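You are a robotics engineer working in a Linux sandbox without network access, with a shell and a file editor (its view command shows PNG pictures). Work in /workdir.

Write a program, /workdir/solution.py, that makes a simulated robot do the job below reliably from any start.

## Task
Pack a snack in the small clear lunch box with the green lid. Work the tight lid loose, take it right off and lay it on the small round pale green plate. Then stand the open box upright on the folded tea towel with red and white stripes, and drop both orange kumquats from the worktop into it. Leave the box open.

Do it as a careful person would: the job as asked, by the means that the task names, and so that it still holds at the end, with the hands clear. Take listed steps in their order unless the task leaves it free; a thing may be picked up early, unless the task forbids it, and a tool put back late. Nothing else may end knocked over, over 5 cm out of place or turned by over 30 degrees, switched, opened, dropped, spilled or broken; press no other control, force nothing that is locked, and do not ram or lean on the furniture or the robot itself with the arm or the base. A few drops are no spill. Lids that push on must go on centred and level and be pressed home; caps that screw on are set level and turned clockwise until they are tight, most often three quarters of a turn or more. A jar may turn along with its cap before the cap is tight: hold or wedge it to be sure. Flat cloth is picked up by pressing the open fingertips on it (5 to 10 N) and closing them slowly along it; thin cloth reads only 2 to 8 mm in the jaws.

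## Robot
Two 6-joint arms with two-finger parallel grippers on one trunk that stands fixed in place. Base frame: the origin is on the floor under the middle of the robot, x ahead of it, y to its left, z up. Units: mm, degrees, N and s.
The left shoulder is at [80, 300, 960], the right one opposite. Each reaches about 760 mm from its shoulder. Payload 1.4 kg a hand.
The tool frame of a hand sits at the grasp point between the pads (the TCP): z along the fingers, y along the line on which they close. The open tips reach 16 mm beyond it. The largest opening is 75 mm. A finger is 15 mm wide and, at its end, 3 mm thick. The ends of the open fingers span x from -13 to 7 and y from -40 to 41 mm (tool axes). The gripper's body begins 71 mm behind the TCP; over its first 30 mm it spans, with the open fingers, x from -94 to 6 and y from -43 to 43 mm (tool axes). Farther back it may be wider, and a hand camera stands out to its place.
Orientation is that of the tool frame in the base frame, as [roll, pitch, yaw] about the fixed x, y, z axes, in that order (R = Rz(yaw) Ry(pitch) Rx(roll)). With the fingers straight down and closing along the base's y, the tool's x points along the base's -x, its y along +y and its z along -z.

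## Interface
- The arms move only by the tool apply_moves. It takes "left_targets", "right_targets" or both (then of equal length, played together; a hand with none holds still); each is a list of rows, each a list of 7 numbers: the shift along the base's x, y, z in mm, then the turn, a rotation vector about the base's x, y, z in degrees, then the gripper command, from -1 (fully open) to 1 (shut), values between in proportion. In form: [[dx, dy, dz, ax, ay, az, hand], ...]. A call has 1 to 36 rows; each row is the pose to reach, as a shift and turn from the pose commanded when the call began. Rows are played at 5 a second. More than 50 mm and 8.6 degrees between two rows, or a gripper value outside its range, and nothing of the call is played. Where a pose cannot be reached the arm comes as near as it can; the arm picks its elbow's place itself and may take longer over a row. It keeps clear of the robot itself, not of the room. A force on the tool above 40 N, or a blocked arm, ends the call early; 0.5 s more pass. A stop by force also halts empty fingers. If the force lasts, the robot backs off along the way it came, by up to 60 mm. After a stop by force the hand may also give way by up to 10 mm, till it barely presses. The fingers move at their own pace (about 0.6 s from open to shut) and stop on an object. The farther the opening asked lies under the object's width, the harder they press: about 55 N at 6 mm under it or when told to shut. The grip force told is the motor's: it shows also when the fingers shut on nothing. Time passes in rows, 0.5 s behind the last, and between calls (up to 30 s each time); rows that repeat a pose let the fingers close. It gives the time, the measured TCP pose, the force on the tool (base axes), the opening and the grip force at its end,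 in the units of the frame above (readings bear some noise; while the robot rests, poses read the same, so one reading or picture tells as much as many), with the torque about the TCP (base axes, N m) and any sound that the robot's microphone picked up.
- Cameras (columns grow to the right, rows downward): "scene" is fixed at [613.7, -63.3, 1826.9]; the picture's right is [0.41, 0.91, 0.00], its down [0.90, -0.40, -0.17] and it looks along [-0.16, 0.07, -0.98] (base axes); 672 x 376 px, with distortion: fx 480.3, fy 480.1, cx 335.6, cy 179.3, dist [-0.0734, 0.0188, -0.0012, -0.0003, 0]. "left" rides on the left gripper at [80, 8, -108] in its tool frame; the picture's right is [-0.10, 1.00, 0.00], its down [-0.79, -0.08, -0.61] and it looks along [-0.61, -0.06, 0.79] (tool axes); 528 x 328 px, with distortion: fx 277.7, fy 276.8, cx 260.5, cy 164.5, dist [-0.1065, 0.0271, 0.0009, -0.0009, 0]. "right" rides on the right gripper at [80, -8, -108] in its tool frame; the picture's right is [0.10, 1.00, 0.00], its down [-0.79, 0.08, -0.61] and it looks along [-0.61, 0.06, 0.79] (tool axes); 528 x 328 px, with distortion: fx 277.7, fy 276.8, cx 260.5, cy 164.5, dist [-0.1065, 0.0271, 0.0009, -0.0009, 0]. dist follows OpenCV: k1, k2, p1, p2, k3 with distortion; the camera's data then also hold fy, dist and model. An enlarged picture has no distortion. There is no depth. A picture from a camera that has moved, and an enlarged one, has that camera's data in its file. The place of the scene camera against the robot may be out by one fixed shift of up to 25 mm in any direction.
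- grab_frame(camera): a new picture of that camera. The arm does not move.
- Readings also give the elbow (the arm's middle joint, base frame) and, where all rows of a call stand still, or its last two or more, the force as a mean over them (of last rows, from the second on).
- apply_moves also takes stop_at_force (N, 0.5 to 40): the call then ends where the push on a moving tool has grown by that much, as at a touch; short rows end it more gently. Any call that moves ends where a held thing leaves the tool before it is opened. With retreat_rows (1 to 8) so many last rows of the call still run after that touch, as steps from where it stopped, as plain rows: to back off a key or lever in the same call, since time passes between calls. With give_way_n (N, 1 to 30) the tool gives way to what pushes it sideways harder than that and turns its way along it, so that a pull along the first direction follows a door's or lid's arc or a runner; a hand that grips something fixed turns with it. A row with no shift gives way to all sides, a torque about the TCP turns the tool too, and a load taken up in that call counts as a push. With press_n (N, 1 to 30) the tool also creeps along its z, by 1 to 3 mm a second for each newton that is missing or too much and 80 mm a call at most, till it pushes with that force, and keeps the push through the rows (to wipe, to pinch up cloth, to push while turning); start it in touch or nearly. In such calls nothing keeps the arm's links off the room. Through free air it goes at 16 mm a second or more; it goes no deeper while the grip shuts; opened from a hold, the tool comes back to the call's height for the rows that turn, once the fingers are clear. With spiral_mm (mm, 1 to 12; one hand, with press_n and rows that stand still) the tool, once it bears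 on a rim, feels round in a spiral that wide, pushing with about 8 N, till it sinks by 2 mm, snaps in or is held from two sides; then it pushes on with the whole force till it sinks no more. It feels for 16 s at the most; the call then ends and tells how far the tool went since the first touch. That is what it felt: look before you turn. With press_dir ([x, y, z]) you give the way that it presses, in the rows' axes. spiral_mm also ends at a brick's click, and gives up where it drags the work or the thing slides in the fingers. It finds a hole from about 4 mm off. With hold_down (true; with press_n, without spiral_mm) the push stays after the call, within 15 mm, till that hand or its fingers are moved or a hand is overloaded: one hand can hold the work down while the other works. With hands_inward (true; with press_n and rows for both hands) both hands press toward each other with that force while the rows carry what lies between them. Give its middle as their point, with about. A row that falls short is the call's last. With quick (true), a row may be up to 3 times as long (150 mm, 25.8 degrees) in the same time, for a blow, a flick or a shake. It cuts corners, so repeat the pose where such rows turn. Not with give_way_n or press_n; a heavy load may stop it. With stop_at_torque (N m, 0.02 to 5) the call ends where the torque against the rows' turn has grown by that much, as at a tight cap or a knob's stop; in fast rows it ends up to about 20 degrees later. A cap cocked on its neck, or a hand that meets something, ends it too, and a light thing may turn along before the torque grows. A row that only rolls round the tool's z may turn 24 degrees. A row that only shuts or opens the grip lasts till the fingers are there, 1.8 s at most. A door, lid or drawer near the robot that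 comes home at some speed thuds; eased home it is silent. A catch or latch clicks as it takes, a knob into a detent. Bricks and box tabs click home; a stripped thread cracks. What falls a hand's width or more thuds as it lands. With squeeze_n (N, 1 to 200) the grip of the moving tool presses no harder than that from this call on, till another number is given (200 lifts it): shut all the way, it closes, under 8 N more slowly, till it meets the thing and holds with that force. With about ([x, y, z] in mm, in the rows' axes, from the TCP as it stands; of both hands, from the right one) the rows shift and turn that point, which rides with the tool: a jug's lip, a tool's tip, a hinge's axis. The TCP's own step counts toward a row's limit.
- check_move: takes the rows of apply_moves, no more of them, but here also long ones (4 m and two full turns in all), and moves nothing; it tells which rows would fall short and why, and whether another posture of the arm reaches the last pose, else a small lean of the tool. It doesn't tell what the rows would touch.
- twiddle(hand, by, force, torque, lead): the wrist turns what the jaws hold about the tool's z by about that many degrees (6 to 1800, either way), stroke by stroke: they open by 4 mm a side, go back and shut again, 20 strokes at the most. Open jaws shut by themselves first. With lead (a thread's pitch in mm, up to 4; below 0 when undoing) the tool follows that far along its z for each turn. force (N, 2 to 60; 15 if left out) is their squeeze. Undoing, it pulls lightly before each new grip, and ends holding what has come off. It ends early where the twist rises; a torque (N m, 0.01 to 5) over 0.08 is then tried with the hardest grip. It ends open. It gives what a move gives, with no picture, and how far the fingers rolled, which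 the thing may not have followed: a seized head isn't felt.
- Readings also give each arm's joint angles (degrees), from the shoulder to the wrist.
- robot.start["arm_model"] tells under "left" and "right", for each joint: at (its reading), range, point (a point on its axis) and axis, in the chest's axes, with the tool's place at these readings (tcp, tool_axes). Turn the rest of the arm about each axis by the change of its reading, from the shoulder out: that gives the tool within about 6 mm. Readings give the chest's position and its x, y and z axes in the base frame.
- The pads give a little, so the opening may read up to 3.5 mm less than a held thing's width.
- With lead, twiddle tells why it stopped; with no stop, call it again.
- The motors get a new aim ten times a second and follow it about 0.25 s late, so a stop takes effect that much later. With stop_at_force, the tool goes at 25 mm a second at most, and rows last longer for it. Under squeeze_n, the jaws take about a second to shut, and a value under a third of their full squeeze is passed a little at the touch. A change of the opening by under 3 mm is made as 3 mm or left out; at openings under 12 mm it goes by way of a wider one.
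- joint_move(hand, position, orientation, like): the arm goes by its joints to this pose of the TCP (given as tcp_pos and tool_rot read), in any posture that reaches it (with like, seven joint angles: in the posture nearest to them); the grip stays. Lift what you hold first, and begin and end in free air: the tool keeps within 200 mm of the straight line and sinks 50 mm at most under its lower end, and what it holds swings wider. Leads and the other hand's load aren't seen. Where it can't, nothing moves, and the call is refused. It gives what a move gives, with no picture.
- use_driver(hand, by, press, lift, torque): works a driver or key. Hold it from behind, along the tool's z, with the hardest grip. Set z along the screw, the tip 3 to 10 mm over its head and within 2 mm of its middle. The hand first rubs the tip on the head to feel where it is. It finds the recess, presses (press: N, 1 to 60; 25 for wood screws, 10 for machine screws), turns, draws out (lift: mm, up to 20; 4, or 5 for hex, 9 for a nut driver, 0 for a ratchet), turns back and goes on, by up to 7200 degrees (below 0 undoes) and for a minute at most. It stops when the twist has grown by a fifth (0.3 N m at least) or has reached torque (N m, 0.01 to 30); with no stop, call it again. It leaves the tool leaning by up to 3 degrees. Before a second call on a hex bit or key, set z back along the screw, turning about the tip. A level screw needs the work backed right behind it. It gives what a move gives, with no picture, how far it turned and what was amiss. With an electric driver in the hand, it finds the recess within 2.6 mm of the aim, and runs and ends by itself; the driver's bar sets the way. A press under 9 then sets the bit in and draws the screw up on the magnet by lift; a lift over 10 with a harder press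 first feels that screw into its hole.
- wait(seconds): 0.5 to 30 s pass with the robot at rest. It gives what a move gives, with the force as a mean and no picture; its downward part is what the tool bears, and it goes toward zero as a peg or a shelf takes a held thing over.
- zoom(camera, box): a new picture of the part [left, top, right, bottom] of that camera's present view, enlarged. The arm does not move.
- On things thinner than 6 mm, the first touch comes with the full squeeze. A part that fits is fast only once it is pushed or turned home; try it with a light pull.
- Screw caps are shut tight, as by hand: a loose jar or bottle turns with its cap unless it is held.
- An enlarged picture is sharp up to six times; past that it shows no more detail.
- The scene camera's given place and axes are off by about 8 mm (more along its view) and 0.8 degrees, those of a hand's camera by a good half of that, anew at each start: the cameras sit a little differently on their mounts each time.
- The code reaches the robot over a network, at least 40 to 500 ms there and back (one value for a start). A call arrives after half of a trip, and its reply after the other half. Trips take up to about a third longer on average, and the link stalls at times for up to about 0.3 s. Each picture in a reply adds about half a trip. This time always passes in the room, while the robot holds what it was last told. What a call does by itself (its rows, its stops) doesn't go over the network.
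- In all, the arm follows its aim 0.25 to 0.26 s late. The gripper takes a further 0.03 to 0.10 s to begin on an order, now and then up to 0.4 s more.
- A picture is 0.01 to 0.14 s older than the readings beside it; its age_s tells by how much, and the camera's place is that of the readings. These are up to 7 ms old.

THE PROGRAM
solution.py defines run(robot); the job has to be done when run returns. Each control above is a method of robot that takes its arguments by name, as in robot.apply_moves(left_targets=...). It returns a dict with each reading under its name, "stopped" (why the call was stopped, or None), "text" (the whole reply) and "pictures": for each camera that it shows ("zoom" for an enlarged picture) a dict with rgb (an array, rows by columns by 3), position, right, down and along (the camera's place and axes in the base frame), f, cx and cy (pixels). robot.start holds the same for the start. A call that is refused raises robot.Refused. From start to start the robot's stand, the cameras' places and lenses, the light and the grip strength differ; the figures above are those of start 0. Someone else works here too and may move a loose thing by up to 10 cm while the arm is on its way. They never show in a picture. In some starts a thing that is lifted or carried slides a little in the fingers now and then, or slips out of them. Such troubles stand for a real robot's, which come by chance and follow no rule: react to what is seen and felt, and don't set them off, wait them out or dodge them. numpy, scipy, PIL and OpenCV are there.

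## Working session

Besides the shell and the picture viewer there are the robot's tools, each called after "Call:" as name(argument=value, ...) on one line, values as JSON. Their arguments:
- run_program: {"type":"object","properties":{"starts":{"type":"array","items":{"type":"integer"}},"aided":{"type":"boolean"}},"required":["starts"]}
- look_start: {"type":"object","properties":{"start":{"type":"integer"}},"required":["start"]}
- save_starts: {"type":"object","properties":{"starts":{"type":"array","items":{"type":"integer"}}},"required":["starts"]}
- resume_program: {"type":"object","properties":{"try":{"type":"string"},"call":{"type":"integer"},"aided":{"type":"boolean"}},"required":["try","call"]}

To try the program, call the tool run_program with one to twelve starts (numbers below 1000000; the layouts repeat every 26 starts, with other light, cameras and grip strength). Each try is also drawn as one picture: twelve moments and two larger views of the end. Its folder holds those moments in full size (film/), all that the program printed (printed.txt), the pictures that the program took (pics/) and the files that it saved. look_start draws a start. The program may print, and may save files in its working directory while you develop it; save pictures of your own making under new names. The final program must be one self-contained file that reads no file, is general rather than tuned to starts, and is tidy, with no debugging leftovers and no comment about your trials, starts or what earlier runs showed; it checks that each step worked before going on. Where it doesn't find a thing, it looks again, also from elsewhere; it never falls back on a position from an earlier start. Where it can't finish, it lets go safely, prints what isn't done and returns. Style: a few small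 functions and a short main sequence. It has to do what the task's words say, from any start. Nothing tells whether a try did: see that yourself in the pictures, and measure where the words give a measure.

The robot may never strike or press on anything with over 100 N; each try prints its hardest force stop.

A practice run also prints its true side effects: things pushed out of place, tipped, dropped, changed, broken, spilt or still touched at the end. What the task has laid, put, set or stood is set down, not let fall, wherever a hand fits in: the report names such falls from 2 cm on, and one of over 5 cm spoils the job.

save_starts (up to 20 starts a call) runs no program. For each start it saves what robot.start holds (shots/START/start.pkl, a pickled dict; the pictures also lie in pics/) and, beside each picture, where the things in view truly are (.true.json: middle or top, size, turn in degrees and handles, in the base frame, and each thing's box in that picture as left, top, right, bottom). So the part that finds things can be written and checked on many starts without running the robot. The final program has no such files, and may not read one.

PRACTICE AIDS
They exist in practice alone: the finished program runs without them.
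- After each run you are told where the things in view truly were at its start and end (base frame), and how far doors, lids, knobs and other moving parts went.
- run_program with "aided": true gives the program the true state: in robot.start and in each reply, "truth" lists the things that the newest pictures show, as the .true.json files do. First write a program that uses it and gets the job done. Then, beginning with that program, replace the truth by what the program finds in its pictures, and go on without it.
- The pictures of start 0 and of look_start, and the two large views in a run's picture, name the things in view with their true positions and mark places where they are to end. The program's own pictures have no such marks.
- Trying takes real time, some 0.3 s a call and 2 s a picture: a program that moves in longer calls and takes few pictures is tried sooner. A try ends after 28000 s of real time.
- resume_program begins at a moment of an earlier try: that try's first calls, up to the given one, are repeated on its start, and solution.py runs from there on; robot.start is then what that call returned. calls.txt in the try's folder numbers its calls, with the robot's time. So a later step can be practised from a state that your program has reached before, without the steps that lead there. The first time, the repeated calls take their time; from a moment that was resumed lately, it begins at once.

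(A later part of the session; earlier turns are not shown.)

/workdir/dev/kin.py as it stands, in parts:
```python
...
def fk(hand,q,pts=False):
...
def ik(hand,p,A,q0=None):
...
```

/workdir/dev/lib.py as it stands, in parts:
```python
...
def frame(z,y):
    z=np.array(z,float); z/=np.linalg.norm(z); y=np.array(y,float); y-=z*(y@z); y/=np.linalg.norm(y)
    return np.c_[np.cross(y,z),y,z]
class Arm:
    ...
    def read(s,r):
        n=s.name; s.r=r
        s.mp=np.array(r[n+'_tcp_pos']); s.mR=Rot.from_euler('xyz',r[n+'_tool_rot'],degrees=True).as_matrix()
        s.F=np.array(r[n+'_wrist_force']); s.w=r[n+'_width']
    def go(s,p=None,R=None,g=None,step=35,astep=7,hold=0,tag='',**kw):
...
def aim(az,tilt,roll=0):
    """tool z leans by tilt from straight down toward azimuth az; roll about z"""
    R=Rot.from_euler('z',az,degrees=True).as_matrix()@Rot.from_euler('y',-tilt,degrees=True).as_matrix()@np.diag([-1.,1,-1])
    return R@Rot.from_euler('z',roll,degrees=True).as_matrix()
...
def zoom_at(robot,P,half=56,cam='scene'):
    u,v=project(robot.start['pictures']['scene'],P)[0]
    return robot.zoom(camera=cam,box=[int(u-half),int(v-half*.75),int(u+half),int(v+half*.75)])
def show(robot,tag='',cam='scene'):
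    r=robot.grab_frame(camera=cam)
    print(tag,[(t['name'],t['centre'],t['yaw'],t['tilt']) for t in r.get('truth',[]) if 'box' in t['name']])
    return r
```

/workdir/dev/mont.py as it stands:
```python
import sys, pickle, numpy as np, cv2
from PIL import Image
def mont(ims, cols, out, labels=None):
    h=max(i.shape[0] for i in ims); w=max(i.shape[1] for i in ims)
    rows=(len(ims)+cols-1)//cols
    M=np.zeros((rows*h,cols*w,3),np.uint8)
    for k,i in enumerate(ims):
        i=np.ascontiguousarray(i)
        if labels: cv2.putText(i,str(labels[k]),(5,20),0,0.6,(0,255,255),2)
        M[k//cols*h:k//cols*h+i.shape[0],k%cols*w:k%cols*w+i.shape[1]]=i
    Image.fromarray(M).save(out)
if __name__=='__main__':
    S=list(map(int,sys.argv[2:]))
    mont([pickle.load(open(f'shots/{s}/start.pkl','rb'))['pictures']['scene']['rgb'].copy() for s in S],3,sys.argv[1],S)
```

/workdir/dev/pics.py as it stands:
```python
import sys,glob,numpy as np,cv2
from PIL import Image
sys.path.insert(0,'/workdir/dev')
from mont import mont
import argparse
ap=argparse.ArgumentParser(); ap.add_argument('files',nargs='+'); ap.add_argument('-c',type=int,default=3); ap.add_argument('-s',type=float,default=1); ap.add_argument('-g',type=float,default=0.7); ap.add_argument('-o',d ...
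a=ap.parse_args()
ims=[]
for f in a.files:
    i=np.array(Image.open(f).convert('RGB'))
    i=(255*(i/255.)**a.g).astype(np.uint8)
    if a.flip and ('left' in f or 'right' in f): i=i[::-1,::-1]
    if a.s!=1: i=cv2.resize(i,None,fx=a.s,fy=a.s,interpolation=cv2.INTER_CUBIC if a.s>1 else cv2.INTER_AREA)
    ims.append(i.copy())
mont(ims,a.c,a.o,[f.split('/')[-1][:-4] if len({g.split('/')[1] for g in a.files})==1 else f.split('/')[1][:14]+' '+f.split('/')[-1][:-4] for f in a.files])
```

View /workdir/dev/v.png

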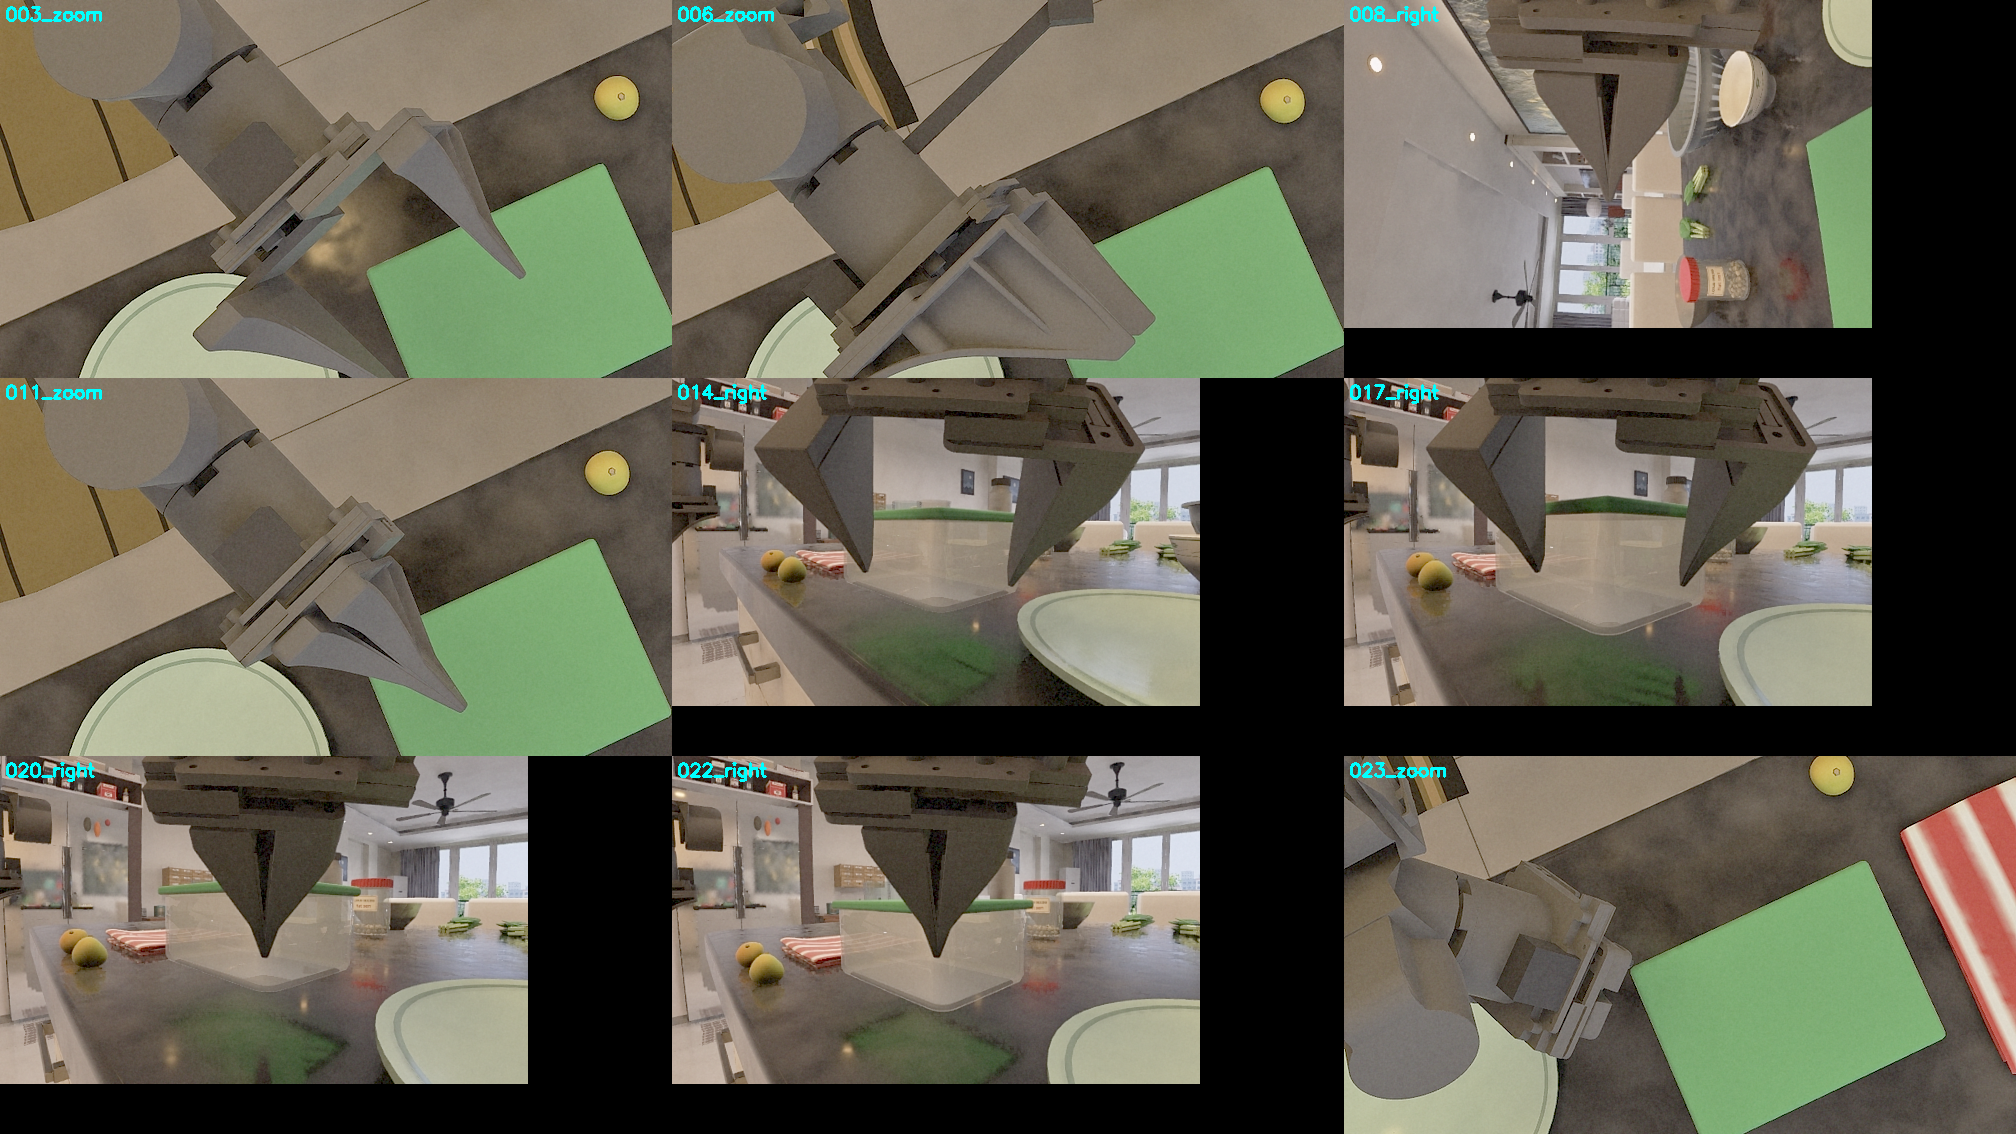

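```bash
cd /workdir; cat > dev/e3.py <<'E'
def run(robot):
    L=Arm(robot,'left'); Rr=Arm(robot,'right')
    Rr.go([400,-300,1000],aim(0,10),g=1)
    L.go([400,300,1000],aim(0,10),g=1)
    L.go([600,-30,990],aim(-60,55))
    L.go([605,-30,922])
    L.go([610,-46,922])
    Rr.go([600,-230,990],aim(15,50))
    Rr.go([608,-230,938])
    show(robot,'before','right')
    show(robot,'before','left')
    for y in range(-215,-150,6):
        Rr.go([608,y,938],step=3,hold=2)
        print('   L',Rr.r['left_tcp_pos'],Rr.r['left_wrist_force'])
        show(robot,str(y),'right')
        if Rr.r['stopped']: break
    zoom_at(robot,[600,-130,900],80)
E
cat dev/lib.py dev/e3.py > solution.py
python3 - <<'E'
import sys; sys.path.insert(0,'dev')
from kin import *
from lib import aim
for h,p,A in [('left',[600,-30,990],aim(-60,55)),('left',[610,-46,922],aim(-60,55)),('right',[600,-230,990],aim(15,50)),('right',[608,-160,938],aim(15,50))]:
    q,e,a=ik(h,np.array(p),A); print(np.round(q),round(e,1),round(a,1), 'cam',(p+A@[80,0,-108]).round())
E
```

```text
[ 26.  55.   0.  36.  40.  63. -21.] 0.0 0.0 cam [533.  86. 986.]
[ 27.  59.   0.  45.  27.  63. -21.] 0.0 0.0 cam [543.  70. 918.]
[ 6. 27.  0. 81. 23. 83. -6.] 0.0 0.0 cam [ 470. -265.  998.]
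[14. 33.  0. 83. 14. 89. -1.] 0.0 0.0 cam [ 478. -195.  946.]
```

Call:
run_program(starts=[0], aided=true)

```text
start 0: the program ran to its end; ended at 37 s after 32 calls; force stops 0; side effects: lunch box is still touched; lunch box/cap is still touched; picture: runs/005_start0/film.png
truly, at the start (base frame, mm): food box middle [620.0, -130.0, 903.0], turned -90.0 degrees; folded tea towel middle [660.0, 70.0, 878.0], turned -90.0 degrees; kumquat middle [530.0, -30.0, 883.0], turned -90.0 degrees; kumquat middle [529.0, 50.0, 883.0], turned -90.0 degrees; small plate middle [600.0, -330.0, 880.0], turned -90.0 degrees; food box lid middle [620.0, -130.0, 938.0], turned -90.0 degrees; peninsula top drawer middle [737.0, 118.0, 708.0], slid to 0.0 (shut 0.0, open 450.0); tumbler middle [845.0, 300.0, 925.0], turned -90.0 degrees
truly, at the end (base frame, mm): food box middle [628.0, -113.0, 903.0], turned -91.0 degrees; folded tea towel middle [660.0, 70.0, 878.0], turned -90.0 degrees; kumquat middle [530.0, -30.0, 883.0], turned -90.0 degrees; kumquat middle [529.0, 50.0, 883.0], turned -90.0 degrees; food box lid middle [628.0, -113.0, 938.0], turned -91.0 degrees; small plate middle [600.0, -330.0, 880.0], turned -90.0 degrees; rice bowl middle [822.0, -350.0, 897.0], turned -90.0 degrees; tumbler middle [835.0, 180.0, 925.0], turned -90.0 degrees; lotus seeds jar middle [960.0, -70.0, 918.0], turned -90.0 degrees; lotus seeds jar lid middle [960.0, -70.0, 963.0], turned -90.0 degrees; tumbler middle [845.0, 300.0, 925.0], turned -90.0 degrees; colander middle [970.0, -425.0, 918.0], turned -90.0 degrees
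truly, parts that move: peninsula top drawer slides from 0 (shut) to 450 (open) mm: 0 at the start, 0 to 0 on the way, 0 at the end
0], -90.0, 0), ('food box lid', [620.0, -130.0, 938.0], -90.0, 0)]
 right cmd [ 608. -203.  938.] err [-2.5 -3.7  2.9] aerr [-0.1  0.1  0.2] F [-5.3 -1.1 -0.4] w 0.0 stop None pics []
   L [609.6, -43.6, 925.0] [-7.0, 3.3, -0.3]
-203 [('food box', [620.0, -129.0, 903.0], -90.0, 0), ('food box lid', [620.0, -129.0, 938.0], -90.0, 0)]
 right cmd [ 608. -197.  938.] err [-1.2 -8.4  2.8] aerr [-0.5 -0.  -0.4] F [-5.1 -1.1 -0.1] w 0.0 stop None pics []
   L [609.7, -43.5, 924.9] [-6.3, 3.5, -1.3]
-197 [('food box', [621.0, -129.0, 903.0], -90.0, 0), ('food box lid', [621.0, -129.0, 938.0], -90.0, 0)]
 right cmd [ 608. -191.  938.] err [ -0.2 -12.9   3.1] aerr [-1.1 -0.2 -1.2] F [-4.9 -2.7  0.1] w 0.0 stop None pics []
   L [610.4, -42.7, 925.0] [-5.8, 3.4, -2.0]
-191 [('food box', [621.0, -128.0, 903.0], -89.0, 0), ('food box lid', [621.0, -128.0, 938.0], -89.0, 0)]
 right cmd [ 608. -185.  938.] err [  0.7 -16.2   3.1] aerr [-1.4 -0.4 -1.8] F [-5.6 -4.6 -0.1] w 0.0 stop None pics []
   L [611.6, -40.5, 924.5] [-7.8, 5.3, -0.5]
-185 [('food box', [622.0, -126.0, 903.0], -89.0, 0), ('food box lid', [622.0, -126.0, 938.0], -89.0, 0)]
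 right cmd [ 608. -179.  938.] err [  1.7 -19.1   3.2] aerr [-1.7 -0.6 -2. ] F [-4.  -2.9 -0.3] w 0.0 stop None pics []
   L [612.4, -38.2, 923.9] [-5.8, 5.1, -1.3]
-179 [('food box', [623.0, -123.0, 903.0], -89.0, 0), ('food box lid', [623.0, -123.0, 938.0], -89.0, 0)]
 right cmd [ 608. -173.  938.] err [  2.  -22.2   3.3] aerr [-2.  -0.6 -2.4] F [-3.7 -4.6 -0.7] w 0.0 stop None pics []
   L [613.1, -35.9, 923.0] [-5.6, 4.8, -1.8]
-173 [('food box', [624.0, -120.0, 903.0], -90.0, 0), ('food box lid', [624.0, -120.0, 938.0], -90.0, 0)]
 right cmd [ 608. -167.  938.] err [  2.7 -25.1   3.3] aerr [-2.4 -0.7 -2.8] F [-3.3 -3.8  1. ] w 0.0 stop None pics []
   L [614.9, -33.6, 922.7] [-5.9, 4.9, -0.9]
-167 [('food box', [626.0, -118.0, 903.0], -90.0, 0), ('food box lid', [626.0, -118.0, 938.0], -90.0, 0)]
 right cmd [ 608. -161.  938.] err [  3.2 -28.3   3.6] aerr [-2.7 -0.6 -3.2] F [-5.3 -5.8  0.4] w 0.0 stop None pics []
   L [616.0, -31.4, 922.3] [-5.9, 5.5, -0.5]
-161 [('food box', [627.0, -115.0, 903.0], -90.0, 0), ('food box lid', [627.0, -115.0, 938.0], -90.0, 0)]
 right cmd [ 608. -155.  938.] err [  3.9 -31.3   3.5] aerr [-3.1 -0.7 -3.7] F [-3.9 -6.  -1.2] w 0.0 stop None pics []
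   L [617.6, -29.0, 922.0] [-5.7, 6.0, -0.5]
-155 [('food box', [628.0, -113.0, 903.0], -91.0, 0), ('food box lid', [628.0, -113.0, 938.0], -91.0, 0)]
```

```bash
cd /workdir; cat >> dev/lib.py <<'E'
def both(L,Rr,l,r,n=4,hold=0,tag='',**kw):
    """l, r: dicts with p,R,g"""
    T={}
    for a,t in ((L,l),(Rr,r)):
        p=np.array(t.get('p',a.p),float); R=t.get('R',a.R); g=t.get('g',a.g)
        d=p-a.p; rv=np.degrees(Rot.from_matrix(R@a.R.T).as_rotvec())
        rows=[[float(x) for x in [*(d*k/n),*(rv*k/n),g]] for k in range(1,n+1)]
        T[a.name+'_targets']=rows+[rows[-1]]*hold; a.p=p; a.R=R; a.g=g
    res=L.robot.apply_moves(**T,**kw)
    for s in (L,Rr):
        s.read(res)
        print(tag,s.name[0],'at',s.mp,'err',np.round(s.mp-s.p,1),'aerr',np.round(np.degrees(Rot.from_matrix(s.mR@s.R.T).as_rotvec()),1),'F',s.F,'w',s.w,res[s.name+'_grasp_force'],res['stopped'] or '')
    extra=[x for x in res['text'].split('\n') if not x.startswith(('left','right','time','chest'))]
    if extra: print(extra)
    return res
E
cat > dev/e3.py <<'E'
def run(robot):
    L=Arm(robot,'left'); Rr=Arm(robot,'right')
    Rr.go([400,-300,1000],aim(0,10),g=1)
    L.go([400,300,1000],aim(0,10),g=1)
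    L.go([600,-30,990],aim(-60,55))
    L.go([605,-30,918])
    L.go([610,-46,918])
    Rr.go([600,-230,990],aim(15,50))
    Rr.go([608,-230,938])
    both(L,Rr,{},dict(p=[608,-203,938]))
    pl,Rl,pr,Rr0=L.mp.copy(),L.mR.copy(),Rr.mp.copy(),Rr.mR.copy()
    for k in range(1,11):
        t=[]
        for a,p0,R0,s in ((L,pl,Rl,-1),(Rr,pr,Rr0,1)):
            d=0.5*(p0-a.mp); d[1]=s*14
            t.append(dict(p=a.p+d,R=Rot.from_rotvec(0.7*Rot.from_matrix(R0@a.mR.T).as_rotvec()).as_matrix()@a.R))
        r=both(L,Rr,*t,hold=2,tag=str(k))
        show(robot,str(k),'right')
        if r['stopped']: break
    zoom_at(robot,[600,-130,900],80)
E
cat dev/lib.py dev/e3.py > solution.py
```

```text
(no output)
```

Call:
run_program(starts=[0], aided=true)

```text
start 0: the program ran to its end; ended at 34 s after 25 calls; force stops 0; side effects: lunch box is still touched; lunch box/cap is still touched; picture: runs/006_start0/film.png
truly, at the start (base frame, mm): food box middle [620.0, -130.0, 903.0], turned -90.0 degrees; folded tea towel middle [660.0, 70.0, 878.0], turned -90.0 degrees; kumquat middle [530.0, -30.0, 883.0], turned -90.0 degrees; kumquat middle [529.0, 50.0, 883.0], turned -90.0 degrees; small plate middle [600.0, -330.0, 880.0], turned -90.0 degrees; food box lid middle [620.0, -130.0, 938.0], turned -90.0 degrees; peninsula top drawer middle [737.0, 118.0, 708.0], slid to 0.0 (shut 0.0, open 450.0); tumbler middle [845.0, 300.0, 925.0], turned -90.0 degrees
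truly, at the end (base frame, mm): food box middle [632.0, -133.0, 903.0], turned -91.0 degrees; folded tea towel middle [660.0, 70.0, 878.0], turned -90.0 degrees; kumquat middle [530.0, -30.0, 883.0], turned -90.0 degrees; kumquat middle [529.0, 50.0, 883.0], turned -90.0 degrees; food box lid middle [632.0, -133.0, 938.0], turned -91.0 degrees; small plate middle [600.0, -330.0, 880.0], turned -90.0 degrees; rice bowl middle [822.0, -350.0, 897.0], turned -90.0 degrees; peninsula top drawer middle [737.0, 118.0, 708.0], slid to 0.0 (shut 0.0, open 450.0); tumbler middle [835.0, 180.0, 925.0], turned -90.0 degrees; lotus seeds jar middle [960.0, -70.0, 918.0], turned -90.0 degrees; lotus seeds jar lid middle [960.0, -70.0, 963.0], turned -90.0 degrees; tumbler middle [845.0, 300.0, 925.0], turned -90.0 degrees; colander middle [970.0, -425.0, 918.0], turned -90.0 degrees; peninsula middle drawer middle [735.0, 118.0, 519.0], slid to 0.0 (shut 0.0, open 450.0)
truly, parts that move: peninsula top drawer slides from 0 (shut) to 450 (open) mm: 0 at the start, 0 to 0 on the way, 0 at the end; peninsula middle drawer slides from 0 (shut) to 450 (open) mm: 0 at the start, 0 to 0 on the way, 0 at the end
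.7] w 0.0 41.8 
2 r at [ 609.3 -203.8  941.8] err [  2.6 -28.8   4. ] aerr [-2.8 -0.8 -3.8] F [-5.3 -5.2  0.4] w 0.0 40.4 
2 [('food box', [623.0, -130.0, 903.0], -89.0, 0), ('food box lid', [623.0, -130.0, 938.0], -89.0, 0)]
3 l at [620.3 -48.3 918.4] err [18.  39.7 -3.6] aerr [3.9 0.4 5.5] F [-3.7  8.3  1. ] w 0.0 42.3 
3 r at [ 610.9 -203.2  942. ] err [  6.  -42.2   4.4] aerr [-4.4 -1.  -5.7] F [-3.1 -7.1  1.1] w 0.0 41.2 
3 [('food box', [625.0, -130.0, 903.0], -90.0, 0), ('food box lid', [625.0, -130.0, 938.0], -90.0, 0)]
4 l at [621.3 -50.  918. ] err [24.1 52.  -6.2] aerr [5.1 0.5 7.4] F [0.8 7.9 1.1] w 0.0 42.3 
4 r at [ 611.5 -202.5  942. ] err [  9.2 -55.5   4.6] aerr [-6.  -1.1 -7.9] F [-3.3 -7.9  1.9] w 0.0 40.5 
4 [('food box', [626.0, -131.0, 903.0], -90.0, 0), ('food box lid', [626.0, -131.0, 938.0], -90.0, 0)]
5 l at [623.7 -52.3 915.3] err [ 32.2  63.7 -11.3] aerr [6.4 0.6 9.3] F [-2.6 13.1  1.6] w 0.0 42.3 
5 r at [ 612.  -202.4  942. ] err [ 12.5 -69.4   4.9] aerr [ -7.6  -1.3 -10.2] F [ -2.9 -11.2   2.2] w 0.0 41.1 
5 [('food box', [627.0, -132.0, 903.0], -90.0, 0), ('food box lid', [627.0, -132.0, 938.0], -90.0, 0)]
6 l at [624.5 -53.5 915.4] err [ 39.8  76.5 -14.9] aerr [ 7.9  0.7 11.2] F [ 0.1 12.9  1.9] w 0.0 42.1 
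6 r at [ 613.3 -201.3  942.7] err [ 16.9 -82.3   5.8] aerr [ -9.1  -1.8 -12.4] F [ -3.8 -13.1   1.6] w 0.0 40.5 
6 [('food box', [629.0, -132.0, 903.0], -90.0, 0), ('food box lid', [629.0, -132.0, 938.0], -90.0, 0)]
7 l at [626.8 -56.  915.2] err [ 49.4  88.  -18.7] aerr [ 8.9  0.7 13.2] F [ 1.  14.7  2.3] w 0.0 42.1 
7 r at [ 614.4 -201.3  942.8] err [ 21.8 -96.3   6.5] aerr [-10.7  -2.3 -14.5] F [ -2.  -14.4   3.9] w 0.0 40.8 
7 [('food box', [631.0, -133.0, 903.0], -91.0, 0), ('food box lid', [631.0, -133.0, 938.0], -91.0, 0)]
8 l at [625.8 -49.3 909.7] err [ 56.8 108.7 -28. ] aerr [12.4  1.2 16.2] F [0.1 0.1 0.4] w 0.0 42.1 stopped in row 4 (left hand): the arm was blocked (hand on something outside); the commanded pose is now the measured one
8 r at [ 613.8 -209.   942.2] err [  25.5 -118.     6.6] aerr [-14.5  -2.7 -18. ] F [-1.3 -0.5  1.1] w 0.0 40.3 stopped in row 4 (left hand): the arm was blocked (hand on something outside); the commanded pose is now the measured one
['stops so far: 1', 'stopped in row 4 (left hand): the arm was blocked (hand on something outside); the commanded pose is now the measured one']
8 [('food box', [632.0, -133.0, 903.0], -91.0, 0), ('food box lid', [632.0, -133.0, 938.0], -91.0, 0)]
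```

```bash
cd /workdir; D=$(ls -d runs/* | tail -1); tail -n +9 $D/printed.txt | head -24
```

```text
 r at [ 605.8 -206.8  941.5] err [-2.2 -3.8  3.5] aerr [-0.2  0.  -0.1] F [-8.5 -2.7 -1.3] w 0.0 41.4 
1 l at [616.9 -45.5 919.2] err [ 6.9 14.5  1.2] aerr [ 1.2 -0.6  1.6] F [-8.2  7.  -2.1] w 0.0 42.8 
1 r at [ 608.5 -204.9  941.9] err [  0.5 -15.9   3.9] aerr [-1.3 -0.3 -1.7] F [-5.5 -3.2 -0.1] w 0.0 40.9 
1 [('food box', [622.0, -129.0, 903.0], -89.0, 0), ('food box lid', [622.0, -129.0, 938.0], -89.0, 0)]
2 l at [618.4 -46.8 918.1] err [11.9 27.2 -1.6] aerr [ 2.4 -0.1  3.6] F [-6.4  7.5  0.7] w 0.0 41.8 
2 r at [ 609.3 -203.8  941.8] err [  2.6 -28.8   4. ] aerr [-2.8 -0.8 -3.8] F [-5.3 -5.2  0.4] w 0.0 40.4 
2 [('food box', [623.0, -130.0, 903.0], -89.0, 0), ('food box lid', [623.0, -130.0, 938.0], -89.0, 0)]
3 l at [620.3 -48.3 918.4] err [18.  39.7 -3.6] aerr [3.9 0.4 5.5] F [-3.7  8.3  1. ] w 0.0 42.3 
3 r at [ 610.9 -203.2  942. ] err [  6.  -42.2   4.4] aerr [-4.4 -1.  -5.7] F [-3.1 -7.1  1.1] w 0.0 41.2 
3 [('food box', [625.0, -130.0, 903.0], -90.0, 0), ('food box lid', [625.0, -130.0, 938.0], -90.0, 0)]
4 l at [621.3 -50.  918. ] err [24.1 52.  -6.2] aerr [5.1 0.5 7.4] F [0.8 7.9 1.1] w 0.0 42.3 
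4 r at [ 611.5 -202.5  942. ] err [  9.2 -55.5   4.6] aerr [-6.  -1.1 -7.9] F [-3.3 -7.9  1.9] w 0.0 40.5 
4 [('food box', [626.0, -131.0, 903.0], -90.0, 0), ('food box lid', [626.0, -131.0, 938.0], -90.0, 0)]
5 l at [623.7 -52.3 915.3] err [ 32.2  63.7 -11.3] aerr [6.4 0.6 9.3] F [-2.6 13.1  1.6] w 0.0 42.3 
5 r at [ 612.  -202.4  942. ] err [ 12.5 -69.4   4.9] aerr [ -7.6  -1.3 -10.2] F [ -2.9 -11.2   2.2] w 0.0 41.1 
5 [('food box', [627.0, -132.0, 903.0], -90.0, 0), ('food box lid', [627.0, -132.0, 938.0], -90.0, 0)]
6 l at [624.5 -53.5 915.4] err [ 39.8  76.5 -14.9] aerr [ 7.9  0.7 11.2] F [ 0.1 12.9  1.9] w 0.0 42.1 
6 r at [ 613.3 -201.3  942.7] err [ 16.9 -82.3   5.8] aerr [ -9.1  -1.8 -12.4] F [ -3.8 -13.1   1.6] w 0.0 40.5 
6 [('food box', [629.0, -132.0, 903.0], -90.0, 0), ('food box lid', [629.0, -132.0, 938.0], -90.0, 0)]
7 l at [626.8 -56.  915.2] err [ 49.4  88.  -18.7] aerr [ 8.9  0.7 13.2] F [ 1.  14.7  2.3] w 0.0 42.1 
7 r at [ 614.4 -201.3  942.8] err [ 21.8 -96.3   6.5] aerr [-10.7  -2.3 -14.5] F [ -2.  -14.4   3.9] w 0.0 40.8 
7 [('food box', [631.0, -133.0, 903.0], -91.0, 0), ('food box lid', [631.0, -133.0, 938.0], -91.0, 0)]
8 l at [625.8 -49.3 909.7] err [ 56.8 108.7 -28. ] aerr [12.4  1.2 16.2] F [0.1 0.1 0.4] w 0.0 42.1 stopped in row 4 (left hand): the arm was blocked (hand on something outside); the commanded pose is now the measured one
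8 r at [ 613.8 -209.   942.2] err [  25.5 -118.     6.6] aerr [-14.5  -2.7 -18. ] F [-1.3 -0.5  1.1] w 0.0 40.3 stopped in row 4 (left hand): the arm was blocked (hand on something outside); the commanded pose is now the measured one
```

```bash
cd /workdir; cat >> dev/kin.py <<'E'
def jac(hand,q,pt=None):
    T,A=fk(hand,q); J=np.zeros((6,7))
    off=np.zeros(3) if pt is None else np.array(pt,float)
    for i in [0,1,3,4,5,6]:
        q2=np.array(q,float); q2[i]+=1e-3; T2,A2=fk(hand,q2)
        J[:3,i]=((T2+A2@off)-(T+A@off))/np.radians(1e-3)/1000; J[3:,i]=Rot.from_matrix(A2@A.T).as_rotvec()/np.radians(1e-3)
    return J
E
python3 - <<'E'
import sys; sys.path.insert(0,'dev')
from kin import *
from lib import aim
np.set_printoptions(precision=2,suppress=True,linewidth=150)
for h,R,p,e,ae,F in [('right',aim(15,50),[614.4,-201.3,942.8],[21.8,-96.3,6.5],[-10.7,-2.3,-14.5],[-1,-14.4,2.5]),('left',aim(-60,55),[626.8,-56,915.2],[49.4,88,-18.7],[8.9,.7,13.2],[1,14.7,2.3])]:
    p=np.array(p); Rc=Rot.from_rotvec(-np.radians(ae)).as_matrix()@R
    qm,_,_=ik(h,p,R); qc,e1,_=ik(h,p-np.array(e),Rc,qm)
    tau=jac(h,qm,[0,0,12])[:3].T@F
    print(qm,qm-qc,e1); print('  tau',tau,'k',tau/np.radians(qm-qc+1e-9))
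E
```

```text
[ 9.05 32.3   0.   83.36 14.49 85.45 -3.83] [-5.88 -2.04  0.    0.24  2.35 13.64 -2.89] 2.1457920056692358e-13
  tau [-8.01 -1.3   0.   -0.22  0.23  2.46 -0.6 ] k [ 78.11  36.49   0.   -52.42   5.55  10.32  11.91]
[ 26.94  70.45   0.    22.89  36.54  63.46 -20.47] [-6.31 -3.51  0.    5.8   3.84  9.92 -2.03] 4.492068933389043e-12
  tau [-8.77 -1.21  0.   -0.13  0.71  1.87 -0.36] k [79.66 19.72  0.   -1.25 10.54 10.77 10.17]
```

```bash
cd /workdir; cat >> dev/lib.py <<'E'
from scipy.optimize import least_squares
KJ=np.array([80,80,1e9,80,10,10,10.])
class Kin:
    def __init__(s,robot,name):
        s.m=m=robot.start['arm_model'][name]; s.ch=np.array(robot.start['chest position'])
        s.ax=np.array(m['axis'],float); s.pt=np.array(m['point'],float); s.idx=[0,1,3,4,5,6]
    def fk(s,q):
        R=np.eye(3); t=np.zeros(3); A=np.zeros((7,3)); P=np.zeros((7,3))
        for i in s.idx:
            A[i]=R@s.ax[i]; P[i]=R@s.pt[i]+t+s.ch
            Ri=cv2.Rodrigues(s.ax[i]/np.linalg.norm(s.ax[i])*np.radians(q[i]-s.m['at'][i]))[0]
            t=t+R@(s.pt[i]-Ri@s.pt[i]); R=R@Ri
        return R@s.m['tcp']+t+s.ch, R@np.array(s.m['tool_axes']).T, A, P
    def ik(s,p,R):
        q=np.array(s.m['at'],float); lo,hi=np.array(s.m['range'])[s.idx].T
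        def res(x):
            q[s.idx]=x; T,B=s.fk(q)[:2]
            return np.r_[T-p,200*cv2.Rodrigues(B@R.T)[0][:,0]]
        r=least_squares(res,q[s.idx],bounds=(lo,hi)); q[s.idx]=r.x
        return q.copy(),np.linalg.norm(r.fun)
    def loaded(s,p,R,F,at):
        q,e=s.ik(p,R); _,_,A,P=s.fk(q)
        tau=np.cross(A,p+R@at-P)@F/1000
        T,B=s.fk(q+np.degrees(tau/KJ))[:2]
        return T,Rot.from_matrix(B).as_matrix()
def spreader(side,az,t,lead):
    # side=+1: right hand, pushes toward +y
    az,t=np.radians([az*side,t]); z=np.array([np.cos(az)*np.sin(t),np.sin(az)*np.sin(t),-np.cos(t)])
    n=np.array([0,side,0.]); up=np.cross(z,n); up*=np.sign(up[2]); up/=np.linalg.norm(up)
    x=np.cross(up*side,z)
    a=np.arcsin(np.sin(np.radians(lead))/(x@n))
    up=up*np.cos(a)-x*np.sin(a)
    return frame(z,up*side)
E
cat > dev/e4.py <<'E'
def run(robot):
    L=Arm(robot,'left'); Rr=Arm(robot,'right'); L.k=Kin(robot,'left'); Rr.k=Kin(robot,'right')
    L.s=-1; Rr.s=1; tip=np.array([6,0,16.])
    both(L,Rr,dict(p=[400,300,1000],R=aim(0,10),g=1),dict(p=[400,-300,1000],R=aim(0,10),g=1),n=4)
    for a in (L,Rr):
        a.T=spreader(a.s,30,62,5); a.c=np.array([595,-130-72*a.s,924.]); a.P=a.c-a.T@tip
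        print(a.k.ik(a.P,a.T))
    def tg(f): return [f(a) for a in (L,Rr)]
    both(L,Rr,*tg(lambda a:dict(p=a.P+[-20,-25*a.s,70],R=a.T)),n=16)
    both(L,Rr,*tg(lambda a:dict(p=a.P+[0,-15*a.s,-4],R=a.T)),n=4)
    show(robot,'near','left'); show(robot,'near','right')
    for P in (3,7,11):
        t=[]
        for a in (L,Rr):
            p,R=a.k.loaded(a.P+[0,0,-3],a.T,np.array([0,P*a.s,0]),tip); t.append(dict(p=p,R=R))
        both(L,Rr,*t,n=6,hold=2,tag=f'P{P}')
        for a in (L,Rr): print('    dev',np.round(a.mp+a.mR@tip-a.c,1),np.round(np.degrees(Rot.from_matrix(a.mR@a.T.T).as_rotvec()),1))
    show(robot,'sq','left'); show(robot,'sq','right')
    for w in (13,17,21,25):
        both(L,Rr,{},dict(g=1-2*w/75),n=3,tag=f'w{w}')
        show(robot,'w','right')
    zoom_at(robot,[600,-130,900],80)
E
cat dev/lib.py dev/e4.py > solution.py
```

```text
(no output)
```

Call:
run_program(starts=[0], aided=true)

```text
start 0: the program ran to its end; ended at 25 s after 19 calls; force stops 0; side effects: lunch box is still touched; picture: runs/007_start0/film.png
truly, at the start (base frame, mm): food box middle [620.0, -130.0, 903.0], turned -90.0 degrees; folded tea towel middle [660.0, 70.0, 878.0], turned -90.0 degrees; kumquat middle [530.0, -30.0, 883.0], turned -90.0 degrees; kumquat middle [529.0, 50.0, 883.0], turned -90.0 degrees; small plate middle [600.0, -330.0, 880.0], turned -90.0 degrees; food box lid middle [620.0, -130.0, 938.0], turned -90.0 degrees; peninsula top drawer middle [737.0, 118.0, 708.0], slid to 0.0 (shut 0.0, open 450.0); tumbler middle [845.0, 300.0, 925.0], turned -90.0 degrees
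truly, at the end (base frame, mm): food box middle [619.0, -131.0, 910.0], turned -89.0 degrees; folded tea towel middle [660.0, 70.0, 878.0], turned -90.0 degrees; kumquat middle [530.0, -30.0, 883.0], turned -90.0 degrees; food box lid middle [619.0, -134.0, 945.0], turned -89.0 degrees; small plate middle [600.0, -330.0, 880.0], turned -90.0 degrees; rice bowl middle [822.0, -350.0, 897.0], turned -90.0 degrees; peninsula top drawer middle [737.0, 118.0, 708.0], slid to 0.0 (shut 0.0, open 450.0); tumbler middle [835.0, 180.0, 925.0], turned -90.0 degrees; lotus seeds jar middle [960.0, -70.0, 918.0], turned -90.0 degrees; lotus seeds jar lid middle [960.0, -70.0, 963.0], turned -90.0 degrees; colander middle [970.0, -425.0, 918.0], turned -90.0 degrees; tumbler middle [845.0, 300.0, 925.0], turned -90.0 degrees
truly, parts that move: peninsula top drawer slides from 0 (shut) to 450 (open) mm: 0 at the start, 0 to 0 on the way, 0 at the end
0], -90.0, 0)]
near [('food box', [620.0, -130.0, 903.0], -90.0, 0), ('food box lid', [620.0, -130.0, 938.0], -90.0, 0)]
P3 l at [580.1 -50.2 932.8] err [ 5.2 12.1 -0.4] aerr [ 0.8 -0.1  1.9] F [-4.5  4.8  0.6] w 0.0 41.5 
P3 r at [ 582.5 -210.6  930.7] err [  4.2 -12.    2. ] aerr [-0.8 -0.4 -1.8] F [-1.3 -2.5  1. ] w 0.0 40.9 
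    dev [-4.9 -4.9  3.4] [-0.6 -0.6 -1.4]
    dev [-2.5  4.1  1.2] [ 0.4 -0.4  1.4]
P7 l at [579.3 -51.8 933. ] err [18.6 32.  -9.1] aerr [2.6 0.8 6. ] F [-4.9  8.1  0.1] w 0.0 40.0 
P7 r at [ 583.6 -208.7  931.6] err [ 14.7 -30.6  -0.2] aerr [-2.3 -0.7 -6.3] F [ 1.1 -6.   0.2] w 0.0 40.4 
    dev [-5.7 -6.6  3.6] [-0.8 -0.4 -1.7]
    dev [-1.3  6.   2.2] [ 0.6 -0.5  1.3]
P11 l at [577.8 -54.  932.6] err [ 32.6  50.3 -18.5] aerr [ 4.4  1.5 10.2] F [-2.  11.1  1.2] w 0.0 40.6 
P11 r at [ 583.5 -207.3  932.2] err [ 25.  -48.7  -2.9] aerr [ -3.8  -1.  -10.4] F [-1.4 -9.8  1.2] w 0.0 40.9 
    dev [-7.3 -8.8  3.2] [-0.8 -0.3 -1.9]
    dev [-1.5  7.5  2.8] [ 0.8 -0.6  1.5]
sq [('food box', [616.0, -131.0, 903.0], -86.0, 0), ('food box lid', [616.0, -131.0, 939.0], -86.0, 0)]
sq [('food box', [616.0, -131.0, 903.0], -86.0, 0), ('food box lid', [616.0, -131.0, 939.0], -86.0, 0)]
w13 l at [577.8 -53.9 932.5] err [ 32.6  50.4 -18.6] aerr [ 4.4  1.5 10.2] F [-2.1 10.7  1. ] w 0.0 41.1 
w13 r at [ 583.5 -207.7  931.6] err [ 25.  -49.1  -3.5] aerr [ -4.1  -1.1 -10.4] F [-1.  -9.4  0.1] w 13.0 0.0 
w [('food box', [618.0, -130.0, 907.0], -87.0, 3), ('food box lid', [618.0, -132.0, 942.0], -87.0, 3)]
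w17 l at [577.8 -53.9 932.5] err [ 32.6  50.4 -18.6] aerr [ 4.4  1.5 10.2] F [-1.7 11.2  0.3] w 0.0 41.1 
w17 r at [ 582.4 -207.7  929.8] err [ 23.9 -49.1  -5.3] aerr [ -4.5  -0.8 -10.1] F [-0.3 -9.8  0.5] w 16.8 0.0 
w [('food box', [618.0, -131.0, 908.0], -88.0, 4), ('food box lid', [618.0, -133.0, 943.0], -88.0, 4)]
w21 l at [577.8 -53.9 932.5] err [ 32.6  50.4 -18.6] aerr [ 4.4  1.5 10.2] F [-2.5 11.5  0.5] w 0.0 41.0 
w21 r at [ 582.5 -207.8  929.8] err [ 24.  -49.2  -5.3] aerr [ -4.5  -0.8 -10.2] F [ 0.2 -9.8 -0.5] w 20.6 0.0 
w [('food box', [619.0, -131.0, 909.0], -89.0, 5), ('food box lid', [619.0, -134.0, 944.0], -89.0, 5)]
w25 l at [577.8 -53.9 932.5] err [ 32.6  50.4 -18.6] aerr [ 4.4  1.5 10.2] F [-1.9 11.5  0.2] w 0.0 41.1 
w25 r at [ 582.  -207.9  929.1] err [ 23.5 -49.3  -6. ] aerr [ -4.5  -0.8 -10.3] F [ 0.5 -9.4  0.4] w 24.7 0.0 
w [('food box', [619.0, -131.0, 910.0], -89.0, 6), ('food box lid', [619.0, -134.0, 945.0], -89.0, 6)]
```

```bash
cd /workdir; D=$(ls -d runs/* | tail -1); head -22 $D/printed.txt;  python3 dev/pics.py -c 3 -g 0.6 $(ls $D/pics/*.png | grep -v 000_)
```

```text
 l at [400.7 298.5 994.5] err [ 0.7 -1.5 -5.5] aerr [ 0.   0.8 -0.2] F [ 5.8 -0.6  1. ] w 0.0 40.6 
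 r at [ 399.4 -300.1  995. ] err [-0.6 -0.1 -5. ] aerr [0.3 0.9 0.1] F [-0.7 -0.5 -2.7] w 0.0 41.0 
(array([ 29.49670845,  40.77979249,   0.        ,  94.34664897,
       -17.12689335,  89.56095941, 110.50324329]), np.float64(5.767020654151644e-12))
(array([ -3.78193877,  29.8515452 ,   0.        , 111.85760034,
       -19.10800545,  60.60399048,  93.31038481]), np.float64(1.7053025658242404e-13))
 l at [562.1 -18.8 998.6] err [-2.6  1.8 -1. ] aerr [ 0.3  0.5 -0.3] F [-4.5  1.8  0.8] w 0.0 40.9 
 r at [ 564.9 -240.2 1000.4] err [ 0.2 -0.8  0.8] aerr [-0.1  0.2  0.1] F [-1.3 -0.6 -0.4] w 0.0 41.1 
 l at [583.  -29.2 927.3] err [-1.7  1.4  1.7] aerr [ 0.2  0.3 -0.2] F [-8.   4.1  2.5] w 0.0 41.0 
 r at [ 584.7 -230.7  931.5] err [-0.  -1.3  5.9] aerr [-0.1 -0.5  0.3] F [-0.5 -0.6  2.1] w 0.0 40.7 
near [('food box', [620.0, -130.0, 903.0], -90.0, 0), ('food box lid', [620.0, -130.0, 938.0], -90.0, 0)]
near [('food box', [620.0, -130.0, 903.0], -90.0, 0), ('food box lid', [620.0, -130.0, 938.0], -90.0, 0)]
P3 l at [580.1 -50.2 932.8] err [ 5.2 12.1 -0.4] aerr [ 0.8 -0.1  1.9] F [-4.5  4.8  0.6] w 0.0 41.5 
P3 r at [ 582.5 -210.6  930.7] err [  4.2 -12.    2. ] aerr [-0.8 -0.4 -1.8] F [-1.3 -2.5  1. ] w 0.0 40.9 
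    dev [-4.9 -4.9  3.4] [-0.6 -0.6 -1.4]
    dev [-2.5  4.1  1.2] [ 0.4 -0.4  1.4]
P7 l at [579.3 -51.8 933. ] err [18.6 32.  -9.1] aerr [2.6 0.8 6. ] F [-4.9  8.1  0.1] w 0.0 40.0 
P7 r at [ 583.6 -208.7  931.6] err [ 14.7 -30.6  -0.2] aerr [-2.3 -0.7 -6.3] F [ 1.1 -6.   0.2] w 0.0 40.4 
    dev [-5.7 -6.6  3.6] [-0.8 -0.4 -1.7]
    dev [-1.3  6.   2.2] [ 0.6 -0.5  1.3]
P11 l at [577.8 -54.  932.6] err [ 32.6  50.3 -18.5] aerr [ 4.4  1.5 10.2] F [-2.  11.1  1.2] w 0.0 40.6 
P11 r at [ 583.5 -207.3  932.2] err [ 25.  -48.7  -2.9] aerr [ -3.8  -1.  -10.4] F [-1.4 -9.8  1.2] w 0.0 40.9 
```

View /workdir/dev/v.png

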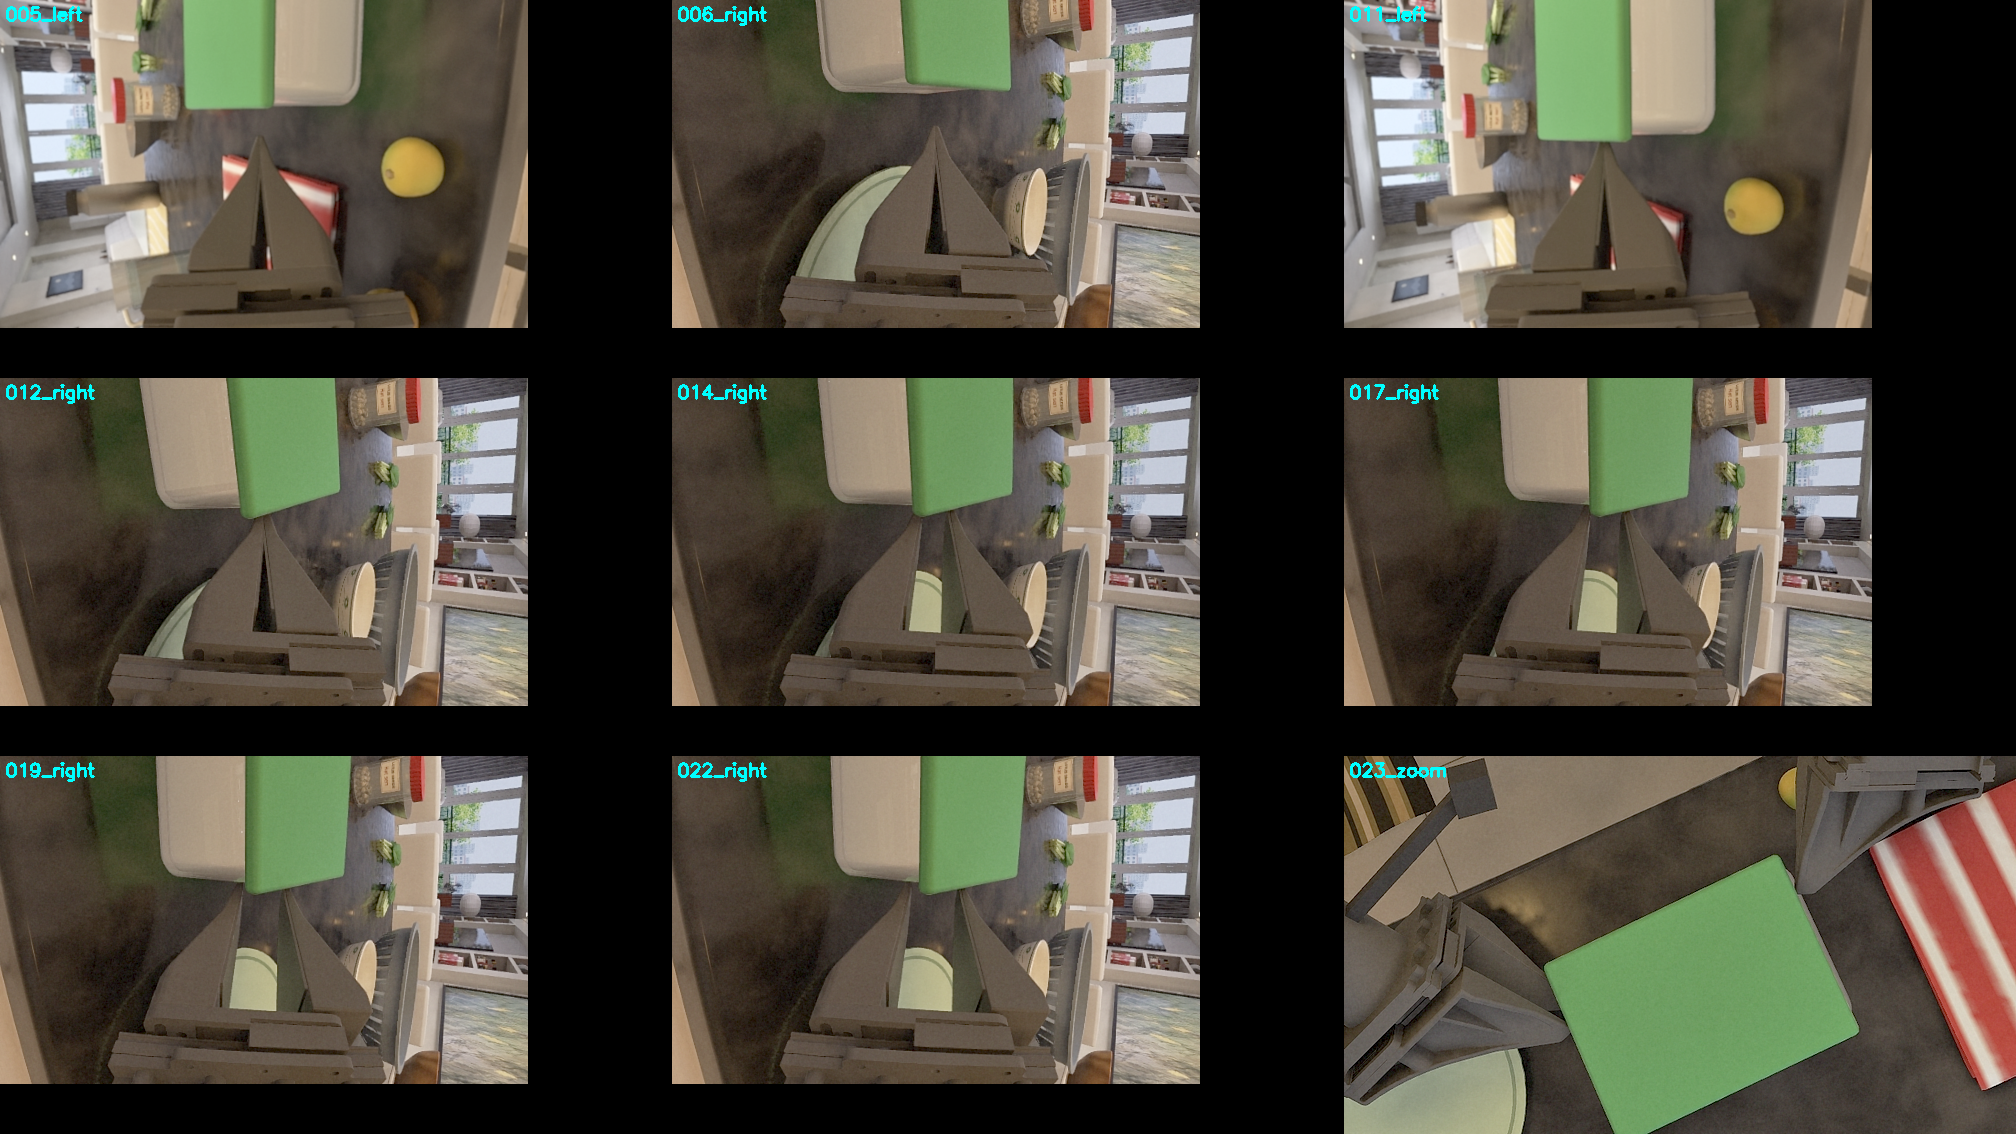

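```bash
cd /workdir; sed -i 's/spreader(a.s,30,62,5)/spreader(a.s,30,64,12 if a.s>0 else 8)/; s/(13,17,21,25)/(13,17,21,25,29)/' dev/e4.py; cat dev/lib.py dev/e4.py > solution.py
```

```text
(no output)
```

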